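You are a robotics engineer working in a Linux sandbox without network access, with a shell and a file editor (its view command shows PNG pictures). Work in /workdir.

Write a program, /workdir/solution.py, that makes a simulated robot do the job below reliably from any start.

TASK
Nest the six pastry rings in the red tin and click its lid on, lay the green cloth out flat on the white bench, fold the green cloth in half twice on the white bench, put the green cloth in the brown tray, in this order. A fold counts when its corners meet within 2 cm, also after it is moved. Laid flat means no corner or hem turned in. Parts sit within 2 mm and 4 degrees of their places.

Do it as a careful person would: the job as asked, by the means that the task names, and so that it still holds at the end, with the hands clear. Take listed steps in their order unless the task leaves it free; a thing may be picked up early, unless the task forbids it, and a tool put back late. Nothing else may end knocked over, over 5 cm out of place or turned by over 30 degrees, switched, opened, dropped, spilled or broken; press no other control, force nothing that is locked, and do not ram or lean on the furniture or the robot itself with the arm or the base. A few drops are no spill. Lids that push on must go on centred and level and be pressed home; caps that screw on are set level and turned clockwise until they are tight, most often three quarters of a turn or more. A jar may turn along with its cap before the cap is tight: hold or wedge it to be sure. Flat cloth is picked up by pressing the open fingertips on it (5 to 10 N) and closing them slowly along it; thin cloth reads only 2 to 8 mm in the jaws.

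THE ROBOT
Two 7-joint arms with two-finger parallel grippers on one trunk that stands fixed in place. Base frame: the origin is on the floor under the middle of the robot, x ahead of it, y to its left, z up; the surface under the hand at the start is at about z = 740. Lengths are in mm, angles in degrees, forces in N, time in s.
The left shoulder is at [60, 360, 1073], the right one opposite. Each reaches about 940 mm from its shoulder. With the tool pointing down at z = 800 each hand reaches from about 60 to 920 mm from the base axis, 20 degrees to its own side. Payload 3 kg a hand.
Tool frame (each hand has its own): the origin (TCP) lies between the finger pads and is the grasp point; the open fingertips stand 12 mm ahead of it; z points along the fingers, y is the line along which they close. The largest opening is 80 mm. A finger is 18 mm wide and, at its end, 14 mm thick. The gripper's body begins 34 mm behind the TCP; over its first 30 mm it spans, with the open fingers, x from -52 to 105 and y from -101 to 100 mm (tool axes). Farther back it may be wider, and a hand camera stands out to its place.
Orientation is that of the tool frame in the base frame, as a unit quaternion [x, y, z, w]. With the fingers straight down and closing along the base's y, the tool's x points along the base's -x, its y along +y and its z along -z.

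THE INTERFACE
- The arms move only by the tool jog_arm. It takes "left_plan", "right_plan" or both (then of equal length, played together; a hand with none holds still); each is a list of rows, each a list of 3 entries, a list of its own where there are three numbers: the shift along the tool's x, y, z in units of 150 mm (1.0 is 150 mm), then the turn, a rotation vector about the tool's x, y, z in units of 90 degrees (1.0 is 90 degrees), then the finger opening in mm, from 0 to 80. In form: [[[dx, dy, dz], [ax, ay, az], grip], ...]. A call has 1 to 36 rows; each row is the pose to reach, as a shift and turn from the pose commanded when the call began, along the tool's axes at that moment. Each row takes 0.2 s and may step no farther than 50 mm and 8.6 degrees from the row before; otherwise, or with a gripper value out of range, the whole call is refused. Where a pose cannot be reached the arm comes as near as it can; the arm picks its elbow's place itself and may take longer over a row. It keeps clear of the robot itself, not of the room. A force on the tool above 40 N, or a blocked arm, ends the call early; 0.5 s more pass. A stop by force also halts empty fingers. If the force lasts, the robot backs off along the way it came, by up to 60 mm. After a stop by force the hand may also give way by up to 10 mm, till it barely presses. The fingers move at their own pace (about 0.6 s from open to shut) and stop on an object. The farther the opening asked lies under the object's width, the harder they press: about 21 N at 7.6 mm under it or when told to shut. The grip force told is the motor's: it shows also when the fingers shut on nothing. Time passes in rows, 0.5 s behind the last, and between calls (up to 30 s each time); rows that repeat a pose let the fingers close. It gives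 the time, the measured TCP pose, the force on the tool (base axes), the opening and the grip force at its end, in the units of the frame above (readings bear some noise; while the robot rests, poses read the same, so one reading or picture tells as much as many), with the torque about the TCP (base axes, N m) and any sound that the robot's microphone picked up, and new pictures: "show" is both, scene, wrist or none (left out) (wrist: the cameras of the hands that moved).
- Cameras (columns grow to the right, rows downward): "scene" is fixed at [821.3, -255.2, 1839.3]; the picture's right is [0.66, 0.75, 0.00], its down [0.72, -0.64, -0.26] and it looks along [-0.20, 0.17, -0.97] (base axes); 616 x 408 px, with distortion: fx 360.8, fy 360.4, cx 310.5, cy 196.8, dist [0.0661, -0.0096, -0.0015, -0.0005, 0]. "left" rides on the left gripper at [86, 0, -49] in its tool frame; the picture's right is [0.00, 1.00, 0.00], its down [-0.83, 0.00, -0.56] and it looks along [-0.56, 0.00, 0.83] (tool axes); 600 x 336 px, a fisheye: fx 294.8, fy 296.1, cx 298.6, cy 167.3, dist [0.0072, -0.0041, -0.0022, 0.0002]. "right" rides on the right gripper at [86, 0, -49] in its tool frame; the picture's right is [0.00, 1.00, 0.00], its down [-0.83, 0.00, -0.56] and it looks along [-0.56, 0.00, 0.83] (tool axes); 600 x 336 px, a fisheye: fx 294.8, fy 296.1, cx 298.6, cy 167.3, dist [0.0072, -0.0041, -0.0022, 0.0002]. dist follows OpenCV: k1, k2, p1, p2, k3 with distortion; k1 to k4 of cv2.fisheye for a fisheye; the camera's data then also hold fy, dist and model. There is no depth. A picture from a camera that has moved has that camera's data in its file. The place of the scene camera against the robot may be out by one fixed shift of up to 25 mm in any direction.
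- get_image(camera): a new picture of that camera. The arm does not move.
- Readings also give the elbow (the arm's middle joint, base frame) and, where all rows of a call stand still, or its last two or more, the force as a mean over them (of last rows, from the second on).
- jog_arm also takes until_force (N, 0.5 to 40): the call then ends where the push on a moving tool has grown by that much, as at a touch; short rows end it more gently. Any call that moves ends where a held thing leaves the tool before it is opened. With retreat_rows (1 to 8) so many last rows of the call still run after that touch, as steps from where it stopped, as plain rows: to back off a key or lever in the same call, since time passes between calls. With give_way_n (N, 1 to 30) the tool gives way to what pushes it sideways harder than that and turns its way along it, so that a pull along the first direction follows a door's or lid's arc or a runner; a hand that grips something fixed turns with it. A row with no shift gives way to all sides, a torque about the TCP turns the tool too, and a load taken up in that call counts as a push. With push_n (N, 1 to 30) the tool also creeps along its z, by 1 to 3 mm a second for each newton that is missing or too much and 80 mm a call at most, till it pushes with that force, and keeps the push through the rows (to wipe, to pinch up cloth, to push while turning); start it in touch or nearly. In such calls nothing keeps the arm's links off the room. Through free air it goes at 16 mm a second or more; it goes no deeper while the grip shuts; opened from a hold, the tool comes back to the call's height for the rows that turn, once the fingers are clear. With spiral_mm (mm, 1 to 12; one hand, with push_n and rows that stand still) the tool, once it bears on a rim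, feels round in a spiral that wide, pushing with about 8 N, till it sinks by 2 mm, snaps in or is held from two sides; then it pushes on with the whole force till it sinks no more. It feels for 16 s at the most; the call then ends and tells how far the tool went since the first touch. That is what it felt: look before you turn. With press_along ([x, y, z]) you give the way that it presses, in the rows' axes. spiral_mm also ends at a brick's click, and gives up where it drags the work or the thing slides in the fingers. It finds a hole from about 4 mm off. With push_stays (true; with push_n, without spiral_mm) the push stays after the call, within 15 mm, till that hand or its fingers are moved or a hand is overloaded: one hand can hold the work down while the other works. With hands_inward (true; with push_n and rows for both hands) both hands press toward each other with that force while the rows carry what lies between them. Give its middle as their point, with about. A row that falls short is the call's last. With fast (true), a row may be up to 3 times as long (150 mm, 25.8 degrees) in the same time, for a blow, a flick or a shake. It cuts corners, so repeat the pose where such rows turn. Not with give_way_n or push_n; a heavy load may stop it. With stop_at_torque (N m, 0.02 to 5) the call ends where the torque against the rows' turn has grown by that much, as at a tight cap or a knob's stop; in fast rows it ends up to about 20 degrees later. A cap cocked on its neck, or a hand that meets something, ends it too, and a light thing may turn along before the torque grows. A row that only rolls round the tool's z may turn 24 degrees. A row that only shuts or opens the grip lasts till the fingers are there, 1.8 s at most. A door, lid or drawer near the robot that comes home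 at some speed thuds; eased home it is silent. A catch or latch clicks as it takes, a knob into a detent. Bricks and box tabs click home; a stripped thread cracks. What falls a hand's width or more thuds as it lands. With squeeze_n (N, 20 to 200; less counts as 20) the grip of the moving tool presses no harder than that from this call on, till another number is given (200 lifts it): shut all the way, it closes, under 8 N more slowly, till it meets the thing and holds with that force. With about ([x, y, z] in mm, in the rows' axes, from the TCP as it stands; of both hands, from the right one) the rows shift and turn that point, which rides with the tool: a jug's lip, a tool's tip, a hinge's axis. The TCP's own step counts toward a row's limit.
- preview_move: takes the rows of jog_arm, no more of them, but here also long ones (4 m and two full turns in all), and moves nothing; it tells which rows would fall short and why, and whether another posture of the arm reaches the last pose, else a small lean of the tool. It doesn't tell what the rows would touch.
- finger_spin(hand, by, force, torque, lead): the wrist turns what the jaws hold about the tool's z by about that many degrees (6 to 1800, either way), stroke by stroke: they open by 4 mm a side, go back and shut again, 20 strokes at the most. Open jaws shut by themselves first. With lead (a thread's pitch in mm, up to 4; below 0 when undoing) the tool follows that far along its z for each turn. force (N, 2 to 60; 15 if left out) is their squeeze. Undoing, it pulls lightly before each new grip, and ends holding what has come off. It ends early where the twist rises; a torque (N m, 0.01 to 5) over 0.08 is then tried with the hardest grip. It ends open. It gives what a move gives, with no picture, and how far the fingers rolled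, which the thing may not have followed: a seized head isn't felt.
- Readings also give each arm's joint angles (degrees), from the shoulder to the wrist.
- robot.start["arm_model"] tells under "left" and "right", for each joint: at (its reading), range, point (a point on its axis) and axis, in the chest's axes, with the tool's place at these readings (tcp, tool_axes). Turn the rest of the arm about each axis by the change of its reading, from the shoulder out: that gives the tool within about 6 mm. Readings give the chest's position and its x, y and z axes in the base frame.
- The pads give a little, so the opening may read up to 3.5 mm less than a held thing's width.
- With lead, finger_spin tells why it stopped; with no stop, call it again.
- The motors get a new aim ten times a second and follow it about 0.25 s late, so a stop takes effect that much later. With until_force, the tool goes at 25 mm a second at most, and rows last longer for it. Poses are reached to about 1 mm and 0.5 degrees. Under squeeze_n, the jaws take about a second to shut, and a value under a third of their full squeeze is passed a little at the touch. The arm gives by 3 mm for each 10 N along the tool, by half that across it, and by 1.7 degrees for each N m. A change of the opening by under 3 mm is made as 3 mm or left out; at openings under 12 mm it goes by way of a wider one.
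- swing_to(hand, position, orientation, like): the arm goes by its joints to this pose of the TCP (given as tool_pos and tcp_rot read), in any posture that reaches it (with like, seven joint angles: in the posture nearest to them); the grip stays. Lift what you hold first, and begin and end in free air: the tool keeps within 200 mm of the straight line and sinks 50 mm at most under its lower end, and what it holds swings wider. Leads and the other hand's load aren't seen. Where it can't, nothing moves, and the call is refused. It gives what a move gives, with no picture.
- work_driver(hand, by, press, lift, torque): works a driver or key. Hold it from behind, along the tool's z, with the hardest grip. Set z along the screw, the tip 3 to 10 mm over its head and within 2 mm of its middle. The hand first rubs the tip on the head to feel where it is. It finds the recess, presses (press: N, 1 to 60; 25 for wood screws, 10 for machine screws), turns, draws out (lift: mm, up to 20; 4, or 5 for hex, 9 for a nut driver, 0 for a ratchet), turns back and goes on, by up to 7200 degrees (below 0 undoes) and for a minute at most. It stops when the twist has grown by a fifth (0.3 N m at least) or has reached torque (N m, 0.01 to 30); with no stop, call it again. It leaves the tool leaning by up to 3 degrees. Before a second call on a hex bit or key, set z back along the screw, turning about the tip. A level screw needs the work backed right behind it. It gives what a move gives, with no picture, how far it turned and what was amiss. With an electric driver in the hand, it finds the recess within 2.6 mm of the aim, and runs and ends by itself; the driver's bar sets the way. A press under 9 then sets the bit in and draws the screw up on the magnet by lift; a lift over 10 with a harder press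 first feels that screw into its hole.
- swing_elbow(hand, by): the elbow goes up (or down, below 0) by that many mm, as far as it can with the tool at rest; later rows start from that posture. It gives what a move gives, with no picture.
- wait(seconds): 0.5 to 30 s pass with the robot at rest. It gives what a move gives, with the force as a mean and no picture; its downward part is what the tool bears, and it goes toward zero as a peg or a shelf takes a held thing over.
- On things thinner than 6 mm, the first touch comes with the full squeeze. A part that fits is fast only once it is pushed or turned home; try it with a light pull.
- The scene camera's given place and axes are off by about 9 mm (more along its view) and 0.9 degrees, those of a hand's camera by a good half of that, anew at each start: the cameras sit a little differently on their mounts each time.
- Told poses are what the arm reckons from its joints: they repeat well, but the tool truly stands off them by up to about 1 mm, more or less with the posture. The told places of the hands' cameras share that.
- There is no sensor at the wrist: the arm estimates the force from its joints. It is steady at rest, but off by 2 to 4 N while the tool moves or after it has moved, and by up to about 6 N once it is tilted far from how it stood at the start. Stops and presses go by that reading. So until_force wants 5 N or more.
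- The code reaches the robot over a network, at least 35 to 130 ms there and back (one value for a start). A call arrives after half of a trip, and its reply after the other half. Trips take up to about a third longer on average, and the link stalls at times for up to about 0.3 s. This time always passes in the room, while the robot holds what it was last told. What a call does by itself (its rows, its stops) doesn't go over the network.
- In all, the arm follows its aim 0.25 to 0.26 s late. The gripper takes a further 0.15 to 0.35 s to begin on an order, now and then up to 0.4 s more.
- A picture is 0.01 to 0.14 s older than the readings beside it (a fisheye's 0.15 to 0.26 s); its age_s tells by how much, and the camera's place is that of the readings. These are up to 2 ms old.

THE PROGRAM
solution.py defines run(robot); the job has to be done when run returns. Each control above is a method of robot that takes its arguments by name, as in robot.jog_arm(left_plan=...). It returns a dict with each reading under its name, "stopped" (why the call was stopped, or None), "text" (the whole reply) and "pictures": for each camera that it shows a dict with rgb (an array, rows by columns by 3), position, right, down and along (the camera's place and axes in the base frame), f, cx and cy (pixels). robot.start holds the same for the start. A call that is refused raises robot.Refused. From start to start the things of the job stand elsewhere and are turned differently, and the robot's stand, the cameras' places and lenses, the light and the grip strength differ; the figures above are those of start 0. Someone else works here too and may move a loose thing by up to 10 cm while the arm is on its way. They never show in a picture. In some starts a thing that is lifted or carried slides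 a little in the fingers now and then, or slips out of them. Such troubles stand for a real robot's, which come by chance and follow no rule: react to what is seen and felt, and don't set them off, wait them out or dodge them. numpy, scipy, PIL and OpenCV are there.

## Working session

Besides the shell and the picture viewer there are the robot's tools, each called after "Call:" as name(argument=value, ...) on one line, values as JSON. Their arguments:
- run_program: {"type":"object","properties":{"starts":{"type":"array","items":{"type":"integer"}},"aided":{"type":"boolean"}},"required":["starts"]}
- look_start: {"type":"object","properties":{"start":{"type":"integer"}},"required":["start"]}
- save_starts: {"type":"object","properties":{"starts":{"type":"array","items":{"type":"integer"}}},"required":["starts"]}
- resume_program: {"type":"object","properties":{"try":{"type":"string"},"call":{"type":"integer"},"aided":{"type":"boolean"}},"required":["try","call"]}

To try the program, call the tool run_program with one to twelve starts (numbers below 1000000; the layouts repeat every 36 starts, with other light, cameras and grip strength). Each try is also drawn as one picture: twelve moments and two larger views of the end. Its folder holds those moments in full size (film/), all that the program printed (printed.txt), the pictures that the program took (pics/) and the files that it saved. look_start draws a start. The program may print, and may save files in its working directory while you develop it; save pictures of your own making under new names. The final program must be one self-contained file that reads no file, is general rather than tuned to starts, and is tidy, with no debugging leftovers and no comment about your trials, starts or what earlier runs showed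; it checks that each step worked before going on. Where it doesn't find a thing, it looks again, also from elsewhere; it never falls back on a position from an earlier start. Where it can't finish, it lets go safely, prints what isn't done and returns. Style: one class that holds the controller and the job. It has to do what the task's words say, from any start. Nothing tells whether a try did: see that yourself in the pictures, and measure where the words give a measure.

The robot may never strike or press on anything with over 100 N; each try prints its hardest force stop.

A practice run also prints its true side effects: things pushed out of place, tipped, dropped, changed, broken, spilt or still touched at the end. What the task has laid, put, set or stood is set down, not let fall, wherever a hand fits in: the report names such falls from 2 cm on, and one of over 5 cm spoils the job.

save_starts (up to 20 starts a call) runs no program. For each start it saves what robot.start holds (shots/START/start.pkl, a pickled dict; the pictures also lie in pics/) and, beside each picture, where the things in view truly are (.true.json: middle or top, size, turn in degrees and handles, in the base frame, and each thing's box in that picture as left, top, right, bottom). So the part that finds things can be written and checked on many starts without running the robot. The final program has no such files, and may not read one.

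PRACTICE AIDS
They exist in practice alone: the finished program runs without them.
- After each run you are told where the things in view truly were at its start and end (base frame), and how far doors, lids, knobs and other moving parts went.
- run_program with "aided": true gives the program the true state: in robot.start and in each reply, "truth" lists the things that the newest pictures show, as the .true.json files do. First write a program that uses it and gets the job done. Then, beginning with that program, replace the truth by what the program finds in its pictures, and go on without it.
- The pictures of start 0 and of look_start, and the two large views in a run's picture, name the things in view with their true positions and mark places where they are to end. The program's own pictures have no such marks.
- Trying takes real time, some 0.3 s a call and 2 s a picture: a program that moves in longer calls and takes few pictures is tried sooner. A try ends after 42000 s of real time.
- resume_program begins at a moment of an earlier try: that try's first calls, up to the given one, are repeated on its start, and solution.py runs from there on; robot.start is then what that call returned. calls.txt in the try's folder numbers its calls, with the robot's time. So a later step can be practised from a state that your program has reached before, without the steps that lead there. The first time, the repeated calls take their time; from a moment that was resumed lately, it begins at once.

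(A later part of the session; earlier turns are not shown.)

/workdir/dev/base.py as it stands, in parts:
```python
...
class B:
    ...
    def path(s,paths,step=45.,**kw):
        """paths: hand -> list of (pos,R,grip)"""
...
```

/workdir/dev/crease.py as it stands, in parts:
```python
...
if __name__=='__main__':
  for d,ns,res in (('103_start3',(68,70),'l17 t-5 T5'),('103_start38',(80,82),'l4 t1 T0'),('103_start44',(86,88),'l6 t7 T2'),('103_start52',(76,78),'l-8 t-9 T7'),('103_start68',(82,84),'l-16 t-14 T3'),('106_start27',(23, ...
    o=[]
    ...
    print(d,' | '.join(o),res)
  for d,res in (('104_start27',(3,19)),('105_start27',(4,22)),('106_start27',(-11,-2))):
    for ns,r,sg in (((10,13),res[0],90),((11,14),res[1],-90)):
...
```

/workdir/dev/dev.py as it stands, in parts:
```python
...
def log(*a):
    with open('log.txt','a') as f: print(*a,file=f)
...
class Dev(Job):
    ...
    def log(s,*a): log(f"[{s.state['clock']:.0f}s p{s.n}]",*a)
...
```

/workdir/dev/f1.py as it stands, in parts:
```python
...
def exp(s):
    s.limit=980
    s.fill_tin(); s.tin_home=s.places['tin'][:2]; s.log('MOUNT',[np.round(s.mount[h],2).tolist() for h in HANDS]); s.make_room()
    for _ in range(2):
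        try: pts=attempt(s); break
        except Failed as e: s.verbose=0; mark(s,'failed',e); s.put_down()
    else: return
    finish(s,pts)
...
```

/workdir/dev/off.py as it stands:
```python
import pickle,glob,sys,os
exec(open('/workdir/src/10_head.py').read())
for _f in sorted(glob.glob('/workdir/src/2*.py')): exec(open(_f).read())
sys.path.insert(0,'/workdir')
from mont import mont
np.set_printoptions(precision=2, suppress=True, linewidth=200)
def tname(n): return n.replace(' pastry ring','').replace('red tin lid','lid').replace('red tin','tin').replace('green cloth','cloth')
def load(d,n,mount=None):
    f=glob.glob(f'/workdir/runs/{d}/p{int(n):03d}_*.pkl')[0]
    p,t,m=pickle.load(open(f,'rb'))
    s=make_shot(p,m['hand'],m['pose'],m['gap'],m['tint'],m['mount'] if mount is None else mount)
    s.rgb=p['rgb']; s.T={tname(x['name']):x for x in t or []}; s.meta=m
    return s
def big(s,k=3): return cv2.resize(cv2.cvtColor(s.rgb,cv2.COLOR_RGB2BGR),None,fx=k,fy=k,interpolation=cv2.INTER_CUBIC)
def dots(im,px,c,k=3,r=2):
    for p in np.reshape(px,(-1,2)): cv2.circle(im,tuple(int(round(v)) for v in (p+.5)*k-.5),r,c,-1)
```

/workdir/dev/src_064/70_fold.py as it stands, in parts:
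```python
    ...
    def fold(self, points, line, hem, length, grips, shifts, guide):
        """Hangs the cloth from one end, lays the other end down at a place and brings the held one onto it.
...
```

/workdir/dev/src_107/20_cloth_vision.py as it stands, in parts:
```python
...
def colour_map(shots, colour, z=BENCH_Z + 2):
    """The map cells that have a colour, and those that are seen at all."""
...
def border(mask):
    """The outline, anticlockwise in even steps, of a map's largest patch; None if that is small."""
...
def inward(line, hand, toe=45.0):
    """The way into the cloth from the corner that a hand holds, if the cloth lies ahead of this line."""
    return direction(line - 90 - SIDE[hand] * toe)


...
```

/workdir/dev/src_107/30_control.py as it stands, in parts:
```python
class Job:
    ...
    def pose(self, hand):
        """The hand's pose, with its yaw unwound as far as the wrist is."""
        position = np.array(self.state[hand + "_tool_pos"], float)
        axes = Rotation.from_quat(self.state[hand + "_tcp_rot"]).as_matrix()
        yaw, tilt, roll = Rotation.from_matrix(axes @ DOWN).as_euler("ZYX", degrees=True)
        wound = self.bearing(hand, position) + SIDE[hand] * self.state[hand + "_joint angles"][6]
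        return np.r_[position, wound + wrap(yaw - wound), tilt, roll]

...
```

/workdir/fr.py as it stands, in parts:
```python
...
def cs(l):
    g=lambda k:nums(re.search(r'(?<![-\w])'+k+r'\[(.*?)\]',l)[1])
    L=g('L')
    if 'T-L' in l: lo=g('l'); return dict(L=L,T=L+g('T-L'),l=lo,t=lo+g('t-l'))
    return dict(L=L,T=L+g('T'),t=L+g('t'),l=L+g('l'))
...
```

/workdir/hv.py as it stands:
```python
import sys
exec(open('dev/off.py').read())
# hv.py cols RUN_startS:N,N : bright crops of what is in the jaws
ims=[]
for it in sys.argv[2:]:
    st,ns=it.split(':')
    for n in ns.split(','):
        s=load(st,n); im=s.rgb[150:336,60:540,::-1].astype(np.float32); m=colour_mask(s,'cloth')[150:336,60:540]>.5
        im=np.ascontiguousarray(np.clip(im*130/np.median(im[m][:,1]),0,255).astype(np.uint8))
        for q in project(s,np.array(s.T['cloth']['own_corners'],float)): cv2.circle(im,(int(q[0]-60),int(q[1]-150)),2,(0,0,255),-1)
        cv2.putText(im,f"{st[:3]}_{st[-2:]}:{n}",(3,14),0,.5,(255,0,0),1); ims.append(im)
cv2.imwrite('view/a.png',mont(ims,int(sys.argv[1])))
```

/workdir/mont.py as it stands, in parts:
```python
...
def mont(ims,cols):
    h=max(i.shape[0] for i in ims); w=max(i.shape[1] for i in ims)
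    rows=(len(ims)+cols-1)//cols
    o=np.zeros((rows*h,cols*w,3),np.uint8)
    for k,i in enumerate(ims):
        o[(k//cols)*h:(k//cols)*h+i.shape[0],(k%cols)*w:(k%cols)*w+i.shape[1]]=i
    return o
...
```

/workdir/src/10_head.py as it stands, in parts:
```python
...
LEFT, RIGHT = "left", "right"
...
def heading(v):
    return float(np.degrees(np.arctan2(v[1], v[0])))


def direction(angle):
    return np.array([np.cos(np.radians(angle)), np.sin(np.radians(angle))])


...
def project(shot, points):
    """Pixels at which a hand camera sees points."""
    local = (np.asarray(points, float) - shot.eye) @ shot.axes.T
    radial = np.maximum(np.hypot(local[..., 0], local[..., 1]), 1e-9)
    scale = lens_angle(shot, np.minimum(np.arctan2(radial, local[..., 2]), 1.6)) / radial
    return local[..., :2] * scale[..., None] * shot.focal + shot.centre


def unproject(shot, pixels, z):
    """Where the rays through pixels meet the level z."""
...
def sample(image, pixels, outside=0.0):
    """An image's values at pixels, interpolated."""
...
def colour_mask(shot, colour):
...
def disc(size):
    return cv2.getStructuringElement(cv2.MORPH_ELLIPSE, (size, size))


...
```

View /workdir/view/a.png

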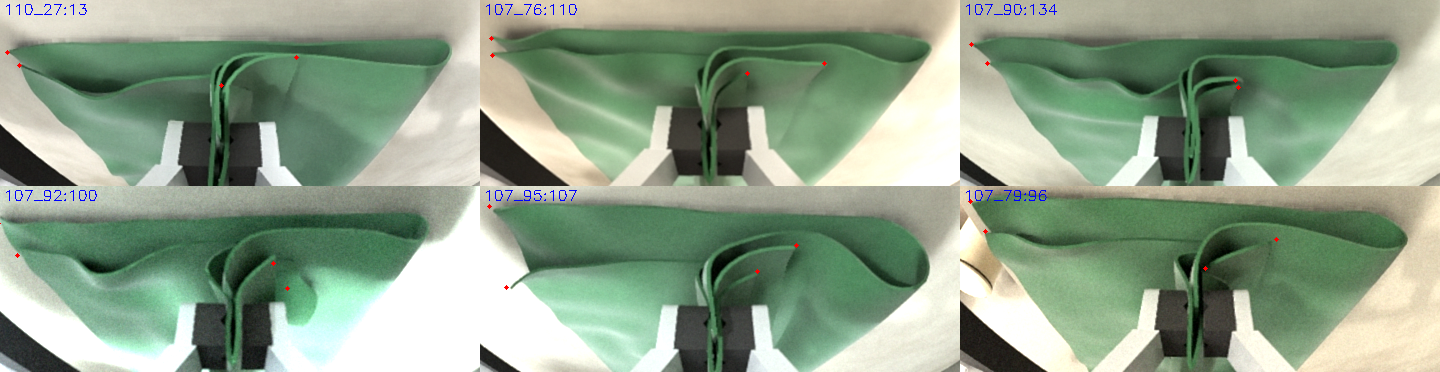

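Call:
resume_program(try="110_start27", call=499, aided=true)

```text
start 27: the program ran to its end; ended at 967 s after 36 calls; force stops 0; side effects: none; picture: runs/111_start27/film.png
truly, at the start (base frame, mm): red tin middle [520.0, 266.0, 750.0], turned -20.0 degrees; purple pastry ring middle [623.0, 287.0, 755.0], turned 5.0 degrees; green pastry ring middle [376.0, 263.0, 755.0], turned -68.0 degrees; yellow pastry ring middle [446.0, 399.0, 755.0], turned -130.0 degrees; orange pastry ring middle [666.0, 416.0, 755.0], turned 42.0 degrees; pink pastry ring middle [537.0, 479.0, 755.0], turned 57.0 degrees; teal pastry ring middle [602.0, 146.0, 755.0], turned 48.0 degrees; red tin lid middle [747.0, 204.0, 764.0], turned -171.0 degrees; green cloth middle [585.0, -75.0, 760.0], its own corners [[497.0, 20.0, 741.0], [618.0, -23.0, 741.0], [642.0, -65.0, 760.0], [501.0, -171.0, 742.0]], 22% lying open; white bench top [660.0, -10.0, 740.0], turned -90.0 degrees; shift tray top [520.0, -410.0, 744.0], turned -90.0 degrees; brown tray middle [520.0, -410.0, 755.0], turned -90.0 degrees
truly, at the end (base frame, mm): red tin middle [523.0, 465.0, 750.0], turned -26.0 degrees; red tin lid middle [523.0, 465.0, 774.0], turned -176.0 degrees; green cloth middle [492.0, -48.0, 744.0], its own corners [[414.0, 80.0, 741.0], [407.0, 58.0, 742.0], [412.0, 71.0, 742.0], [424.0, 80.0, 758.0]], 27% lying open; white bench top [660.0, -10.0, 740.0], turned -90.0 degrees; shift tray top [520.0, -410.0, 744.0], turned -90.0 degrees; brown tray middle [520.0, -410.0, 755.0], turned -90.0 degrees
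[939] unset 78.0 14 3 63.8 L[410,71,2] T[-5,-12,0] t[2,9,0] l[12,10,15] all 32 top 19
[951] unset 53.0 7 6 46.0 L[411,71,2] T[-5,-12,-1] t[2,9,0] l[12,10,16] all 33 top 19
[964] unset 53.0 16 9 37.2 L[412,71,2] T[-5,-13,0] t[2,9,-1] l[12,9,16] all 32 top 19
[967] PROFILE end 12 L[412,71,2] T[-5,-13,0] t[2,9,-1] l[12,9,16] all 32 top 19
```

```bash
cd /workdir; python3 hv.py 2 111_start27:3,6,9,12
```

```text
(no output)
```

View /workdir/view/a.png

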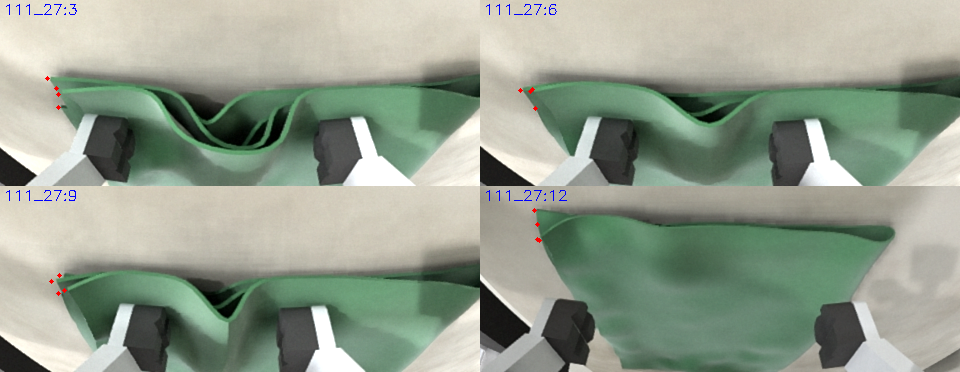

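```bash
cd /workdir && cat > /tmp/b.py <<'E'
import sys,re,glob,numpy as np
exec(open('fr.py').read().split("for n in '01'")[0])
for n in '01':
 for d in sorted(sum((glob.glob(f'runs/{r}*') for r in sys.argv[1:]),[])):
  for blk in open(d+'/log.txt').read().split('] plan ')[1:]:
    if blk[0]!=n: continue
    m=re.search(r'MARK fold.*|fold_over FAILED',blk)
    if not m or 'FAIL' in m[0]: continue
    blk=blk[:m.end()]; E=[cs(b) for b in re.findall(r'  (?:ends .* gaps|ironed) (.*)',blk)]
    print(d[5:8],d[-3:],n,*[f"{k}: z{E[0][k][2]:.0f} mid{(E[-2][k]-E[-1][k])[1-int(n)]:.0f}/z{E[-2][k][2]:.0f} -> z{E[-1][k][2]:.0f}  " for k in ('Tt' if n=='0' else 'lt')])
E
python3 /tmp/b.py 104 105 106 107; grep -h "MARK \(fold2\|end\)" runs/103*/log.txt | cut -c1-140
```

```text
104 t27 0 T: z10 mid6/z6 -> z5   t: z3 mid-2/z15 -> z4  
105 t27 0 T: z10 mid-61/z17 -> z12   t: z3 mid-74/z23 -> z5  
106 t27 0 T: z10 mid-56/z6 -> z4   t: z3 mid-56/z34 -> z8  
107 106 0 T: z1 mid-49/z7 -> z10   t: z16 mid-52/z9 -> z12  
107 t76 0 T: z1 mid-53/z39 -> z9   t: z2 mid-56/z19 -> z13  
107 t78 0 T: z13 mid4/z1 -> z1   t: z8 mid2/z10 -> z12  
107 t79 0 T: z10 mid1/z7 -> z7   t: z3 mid-1/z6 -> z7  
107 t90 0 T: z15 mid-34/z64 -> z1   t: z5 mid-84/z6 -> z7  
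107 t90 0 T: z1 mid1/z13 -> z7   t: z6 mid-14/z24 -> z19  
107 t92 0 T: z5 mid-68/z21 -> z6   t: z15 mid-79/z4 -> z7  
107 t92 0 T: z6 mid-55/z12 -> z3   t: z6 mid-53/z26 -> z11  
107 t95 0 T: z1 mid2/z20 -> z18   t: z4 mid0/z14 -> z9  
104 t27 1 l: z1 mid-6/z22 -> z21   t: z4 mid64/z20 -> z11  
105 t27 1 l: z1 mid8/z6 -> z13   t: z5 mid38/z39 -> z5  
106 t27 1 l: z1 mid1/z21 -> z15   t: z8 mid-2/z2 -> z2  
107 106 1 l: z5 mid56/z28 -> z7   t: z12 mid49/z32 -> z3  
107 t76 1 l: z6 mid53/z16 -> z16   t: z13 mid26/z27 -> z6  
107 t78 1 l: z12 mid37/z40 -> z5   t: z12 mid-2/z3 -> z2  
107 t79 1 l: z1 mid115/z46 -> z-720   t: z7 mid30/z44 -> z-739  
107 t90 1 l: z1 mid11/z26 -> z19   t: z7 mid-3/z6 -> z6  
107 t90 1 l: z1 mid51/z11 -> z19   t: z19 mid0/z4 -> z4  
107 t92 1 l: z1 mid44/z8 -> z56   t: z7 mid24/z6 -> z8  
107 t92 1 l: z1 mid4/z21 -> z20   t: z11 mid-2/z10 -> z6  
107 t95 1 l: z10 mid17/z49 -> z39   t: z9 mid30/z36 -> z19  
[647s p74] MARK fold2 [[5,4,5],[-5,4,9],[17,12,13],[0,0,1]] at [406. 190.] nn 16 all 24 top 17
[661s p76] MARK fold2 iron3 [[4,3,5],[-5,4,10],[17,11,14],[0,0,1]] at [411. 191.] nn 18 all 24 top 19
[670s p78] MARK fold2 pat [[5,4,5],[-5,4,10],[16,11,13],[0,0,1]] at [411. 191.] nn 15 all 23 top 19
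[795s p94] MARK end [[1,-2,9],[-3,5,15],[0,-16,17],[0,0,5]] at [ 660. -377.] nn 16 all 21 top 22
[721s p86] MARK fold2 [[4,8,12],[0,0,-1],[0,0,1],[1,2,2]] at [440. 115.] nn 12 all 16 top 15
[736s p88] MARK fold2 iron3 [[5,9,13],[0,0,1],[0,0,3],[1,3,3]] at [444. 116.] nn 12 all 16 top 15
[745s p90] MARK fold2 pat [[6,9,13],[0,0,1],[0,1,3],[2,3,3]] at [444. 116.] nn 12 all 16 top 15
[860s p106] MARK end [[-2,-8,19],[0,0,8],[-2,0,10],[-2,0,11]] at [ 809. -376.] nn 11 all 14 top 19
[990s p92] MARK fold2 [[7,2,11],[2,-5,10],[0,0,1],[6,-15,26]] at [383. 187.] nn 19 all 30 top 26
[1005s p94] MARK fold2 iron3 [[7,3,9],[2,-3,9],[0,0,1],[2,-12,20]] at [375. 182.] nn 14 all 23 top 20
[1015s p96] MARK fold2 pat [[7,3,9],[2,-3,8],[0,0,1],[4,-11,17]] at [375. 182.] nn 12 all 20 top 20
[1137s p112] MARK end [[-2,-5,15],[-6,-1,15],[0,0,7],[-15,-2,22]] at [ 561. -437.] nn 11 all 21 top 24
[1366s p122] MARK fold2 [[-16,51,3],[143,-47,23],[4,58,9],[0,0,2]] at [392. 129.] nn 152 all 188 top 23
[1381s p124] MARK fold2 iron3 [[-17,51,3],[143,-46,23],[3,60,8],[0,0,2]] at [396. 128.] nn 152 all 188 top 23
[1390s p126] MARK fold2 pat [[0,0,2],[160,-98,22],[21,9,8],[17,-51,2]] at [379. 179.] nn 152 all 189 top 22
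[703s p82] MARK fold2 [[1,9,7],[9,16,5],[16,12,4],[0,0,1]] at [435. 172.] nn 11 all 20 top 21
[717s p84] MARK fold2 iron3 [[1,9,7],[9,15,5],[16,12,4],[0,0,1]] at [435. 172.] nn 11 all 20 top 21
[844s p101] MARK end [[1,-7,12],[18,-9,10],[14,-15,9],[0,0,5]] at [ 643. -414.] nn 10 all 21 top 26
[36s p11] MARK end [[0,0,1],[108,-58,1],[165,-90,1],[37,-214,1]] at [504.   6.] nn 171 all 217 top 71
[770s p82] MARK fold2 [[18,-2,3],[2,-28,23],[0,0,1],[198,-140,7]] at [393. 180.] nn 226 all 243 top 37
[785s p84] MARK fold2 iron3 [[19,-3,3],[1,-28,23],[0,0,1],[193,-147,5]] at [396. 181.] nn 226 all 243 top 35
[795s p86] MARK fold2 pat [[21,3,6],[1,-33,18],[0,0,1],[192,-146,5]] at [396. 181.] nn 222 all 241 top 35
[785s p88] MARK fold2 [[3,2,2],[-14,1,2],[-16,-13,8],[0,0,1]] at [430. 175.] nn 15 all 25 top 22
[800s p90] MARK fold2 iron3 [[15,0,2],[0,0,1],[-2,-14,7],[13,-2,1]] at [421. 177.] nn 15 all 23 top 23
[922s p107] MARK end [[-2,0,7],[-8,17,8],[-16,14,16],[0,0,5]] at [ 709. -445.] nn 12 all 24 top 25
```

```bash
cd /workdir && cat > /tmp/c.py <<'E'
import re,glob,numpy as np
H=[];Fr=[]
for d in sorted(glob.glob('runs/10[37]_*')):
    way=None; out=[]
    for l in open(d+'/log.txt'):
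        m=re.search(r'choose_edge .* way (-?1).*',l)
        if m: way=int(m[1]); over='OVER' in l; done=False
        if 'lay_by_edge' in l and 'FAIL' not in l: done=True
        if 'lay_by_diag' in l or '] plan' in l: way=None
        m=re.search(r'^\s+own (\[\[.*\]\]).*open ([\d.]+)',l)
        if m and way and done:
            o=np.array(eval(m[1])); done=False
            if float(m[2])<.88 or over: continue
            k=np.argsort(-way*o[:,0]); z=o[:,2]-740; H+=[(i%2,z[i]) for i in k[:2]]; Fr+=[(i%2,z[i]) for i in k[2:]]
for n,v in (('held',H),('free',Fr)):
    for t in (0,1): print(n,t,sorted(int(z) for i,z in v if i==t))
E
python3 /tmp/c.py
```

```text
held 0 [1, 1, 1, 1, 1, 1, 1, 1, 1, 1, 1, 1, 1, 1, 1, 1, 2, 2, 2, 3, 3, 4, 4, 4, 4, 4, 4, 4, 5, 5, 5, 5, 5, 5, 5, 6, 6, 6, 6, 6, 6, 7, 7, 7, 7, 8, 8, 8, 8, 8, 8, 9, 9, 10, 10, 10, 10, 10, 10, 11, 14, 15, 15, 17, 21, 24, 25]
held 1 [-1, 1, 1, 1, 1, 1, 1, 1, 1, 1, 1, 1, 1, 1, 1, 1, 1, 2, 2, 2, 2, 2, 2, 3, 3, 3, 5, 5, 5, 6, 6, 6, 6, 6, 6, 7, 7, 7, 7, 8, 9, 9, 10, 10, 11, 11, 11, 12, 12, 12, 12, 13, 13, 13, 13, 14, 14, 15, 15, 16, 16, 17, 17, 19, 20, 23, 25]
free 0 [1, 1, 1, 1, 1, 1, 1, 1, 1, 1, 1, 1, 1, 1, 1, 1, 1, 1, 1, 1, 1, 1, 1, 1, 1, 2, 2, 2, 3, 3, 3, 3, 3, 3, 4, 4, 4, 4, 5, 5, 5, 5, 5, 5, 6, 6, 6, 6, 6, 6, 7, 7, 7, 7, 7, 7, 7, 7, 8, 8, 8, 8, 8, 9, 12, 15, 17]
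free 1 [1, 1, 1, 1, 1, 1, 1, 1, 1, 1, 1, 1, 1, 1, 1, 1, 1, 1, 1, 1, 1, 1, 1, 1, 1, 1, 1, 2, 2, 2, 2, 3, 3, 4, 4, 4, 5, 5, 5, 6, 6, 6, 8, 8, 8, 8, 8, 9, 9, 9, 10, 11, 11, 11, 12, 12, 12, 15, 15, 15, 17, 20, 22, 24, 24, 26, 30]
```

```bash
cd /workdir && cat > /tmp/t2.py <<'E'
exec(open('dev/off.py').read())
for n in (3,6,9):
    s=load('111_start27',n); o=np.array(s.T['cloth']['own_corners'])[[2,1,0,3]]; print(n,o[0],(o[1:]-o[0]).round().tolist(),s.pose[:3])
for d,n in (('110_start27',13),('107_start76',110),('107_start90',134),('107_start92',100),('107_start95',107),('107_start79',96),('107_start106',95),('107_start78',122),('107_start90',88),('107_start92',150),('106_start27',25)):
    s=load(d,n); o=np.array(s.T['cloth']['own_corners']); on=direction(s.pose[3]-90); lat=direction(s.pose[3]); pts=border(colour_map([s],'cloth',747)[0]); r=np.c_[(pts-s.pose[:2])@on,(pts-s.pose[:2])@lat]
    k=(r[:,0]<-40)&(r[:,1]>-5)&(r[:,1]<35)
    print(d,'crease',round(np.median(r[k,0])),'corners',np.sort((o[:,:2]-s.pose[:2])@on).round(),'z',round(s.pose[2]-752))
E
python3 /tmp/t2.py
```

```text
3 [423.  71. 741.] [[-5.0, -12.0, 1.0], [3.0, 10.0, 3.0], [8.0, 8.0, 7.0]] [478.9  57.  758.2]
6 [417.  71. 741.] [[-5.0, -12.0, 1.0], [4.0, 10.0, 7.0], [8.0, 10.0, 7.0]] [475.3  58.1 758.1]
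9 [427.  72. 741.] [[-6.0, -11.0, 1.0], [5.0, 9.0, 8.0], [10.0, 8.0, 10.0]] [481.3  57.8 758.2]
110_start27 crease -91 corners [-24.  -1.  90.  92.] z 24
107_start76 crease -88 corners [-38. -12.  91.  93.] z 24
107_start90 crease -85 corners [-15. -13.  92.  96.] z 24
107_start92 crease -71 corners [-22. -14.  96. 103.] z 24
107_start95 crease -97 corners [-25. -13.  83.  90.] z 24
107_start79 crease -87 corners [-26.  -2.  88.  91.] z 24
107_start106 crease -113 corners [-27. -14.  70.  72.] z 24
107_start78 crease -87 corners [-23. -12.  89.  92.] z 24
107_start90 crease -119 corners [-23.   0.  53.  67.] z 24
107_start92 crease -97 corners [-19. -12.  82.  83.] z 24
106_start27 crease -113 corners [-28.  -6.  84.  85.] z 24
```

```bash
cd /workdir && cat > /tmp/k.py <<'E'
exec(open('dev/off.py').read())
import re,time
FINE=0.5
def corner_patch(shot, tip, way):
    steps = np.arange(-20, 64, FINE)
    hems = [np.r_[direction(heading(way) + turn), 0] for turn in (-45, 45)]
    places = tip + steps[:, None, None] * hems[0] + steps[:, None] * hems[1]
    pixels = project(shot, places)
    cloth = (sample(colour_mask(shot, "cloth") * shot.visible, pixels) > 0.5).astype(np.uint8)
    return places, cv2.morphologyEx(cloth, cv2.MORPH_OPEN, disc(3)), np.log(sample(shot.grey, pixels) + 2)
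def outermost(places,region,way):
    places=places[region>0]; d=places[:,:2]@way; return places[d<d.min()+.8].mean(axis=0)
P=dict(n=30,k=4.,floor=.004,blur=4,er=7,ang=25)
def arms(cloth,light):
    inner=cv2.erode(cloth,disc(P['er'])).astype(np.float32)
    detail=(light-cv2.GaussianBlur(light*inner,(0,0),P['blur'])/(cv2.GaussianBlur(inner,(0,0),P['blur'])+1e-6))*inner
    out=[]; n=P['n']
    for image,mask in ((detail,cloth),(detail.T,cloth.T)):
        slope=np.gradient(cv2.GaussianBlur(image,(0,0),1),axis=1); rim=np.gradient(cv2.GaussianBlur(mask.astype(np.float32),(0,0),2),axis=1)
        best=0;bs=0
        for a in np.radians(np.arange(-P['ang'],P['ang']+1,5)):
            halves=[];hs=[]
            for lo,hi in ((1,n//2),(n//2,n)):
                k=np.zeros((2*n+1,2*n+1),np.float32); r=np.arange(lo,hi); k[n+r,n+np.round(r*np.tan(a)).astype(int)]=1/len(r)
                halves.append(cv2.filter2D(slope,-1,k)); hs.append(cv2.filter2D(rim,-1,k))
            best=np.maximum(best,np.maximum(np.minimum(*halves),-np.maximum(*halves))); bs=np.maximum(bs,np.minimum(*hs))
        noise=np.median(best[mask>0])
        out.append(cv2.dilate(np.maximum(best/(P['k']*noise+P['floor']),bs/.11).astype(np.float32),disc(7)))
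    return np.minimum(out[0],out[1].T),out
def top_tip(shot,tip,way):
    places,cloth,light=corner_patch(shot,tip,way); sc,out=arms(cloth,light)
    n,lab=cv2.connectedComponents((sc>1).astype(np.uint8)); tips=[outermost(places,cloth,way)]
    tips+=[np.average(places[lab==i],axis=0,weights=sc[lab==i]-1) for i in range(1,n)]
    return max(tips,key=lambda t:t[:2]@way),sc,light,cloth,places,out
S=[]
for st,ns in (('107_start106',(102,104)),('107_start76',(117,119)),('107_start78',(129,131)),('107_start90',(95,97,141,143)),('107_start92',(107,109,157,159)),('107_start95',(114,116)),('103_start3',(81,)),('103_start38',(93,)),('103_start44',(99,)),('103_start52',(88,)),('103_start68',(94,))):
    S+=[(st,n,inward(90,LEFT,45)) for n in ns]
for st,n in (('106_start27',20),('107_start106',90),('107_start76',105),('107_start78',117),('107_start79',91),('107_start90',83),('107_start90',129),('107_start92',95),('107_start92',145),('107_start95',102),('104_start27',20)): S.append((st,n,inward(90,LEFT,135)))
if os.path.exists('/tmp/S.pkl'): SS=pickle.load(open('/tmp/S.pkl','rb'))
else: SS=[load(st,n) for st,n,w in S]; pickle.dump(SS,open('/tmp/S.pkl','wb'))
ims=[];R=[]
for (st,n,way),s in zip(S,SS):
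    o=np.array(s.T['cloth']['own_corners'],float); o=o[np.linalg.norm(o[:,:2]-s.eye[:2],axis=1)<200]; z=748.
    a=unproject(s,project(s,o),z); t0=a[np.argmin(a[:,:2]@way)]; t=time.time()
    tip,sc,light,cloth,places,out=top_tip(s,t0,way); t=time.time()-t
    R.append(f"{st[-2:]}:{n} {np.linalg.norm(a-tip,axis=1).min():.0f}")
    g=np.clip(np.exp(light-np.median(light[cloth>0]))*120,0,255).astype(np.uint8); im=np.dstack([g]*3); im[out[0]>1,0]=255; im[out[1].T>1,1]=200; im[sc>1]=(0,255,255)
    for q,c in [(q,(0,0,255)) for q in a]+[(tip,(255,0,255))]:
        i=np.unravel_index(np.argmin(np.linalg.norm(places-q,axis=2)),g.shape); cv2.circle(im,(int(i[1]),int(i[0])),2 if c[0]==0 else 6,c,-1 if c[0]==0 else 1)
    cv2.putText(im,R[-1],(40,160),0,.45,(255,255,255),1); ims.append(im)
print(*R,t,sep='; '); cv2.imwrite('view/a.png',mont(ims,8))
E
python3 /tmp/k.py
```

```text
06:102 1; 06:104 2; 76:117 3; 76:119 3; 78:129 1; 78:131 1; 90:95 0; 90:97 1; 90:141 2; 90:143 4; 92:107 11; 92:109 9; 92:157 11; 92:159 10; 95:114 34; 95:116 43; t3:81 3; 38:93 0; 44:99 2; 52:88 2; 68:94 1; 27:20 2; 06:90 2; 76:105 0; 78:117 2; 79:91 4; 90:83 1; 90:129 4; 92:95 10; 92:145 17; 95:102 0; 27:20 3; 0.12003469467163086
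```

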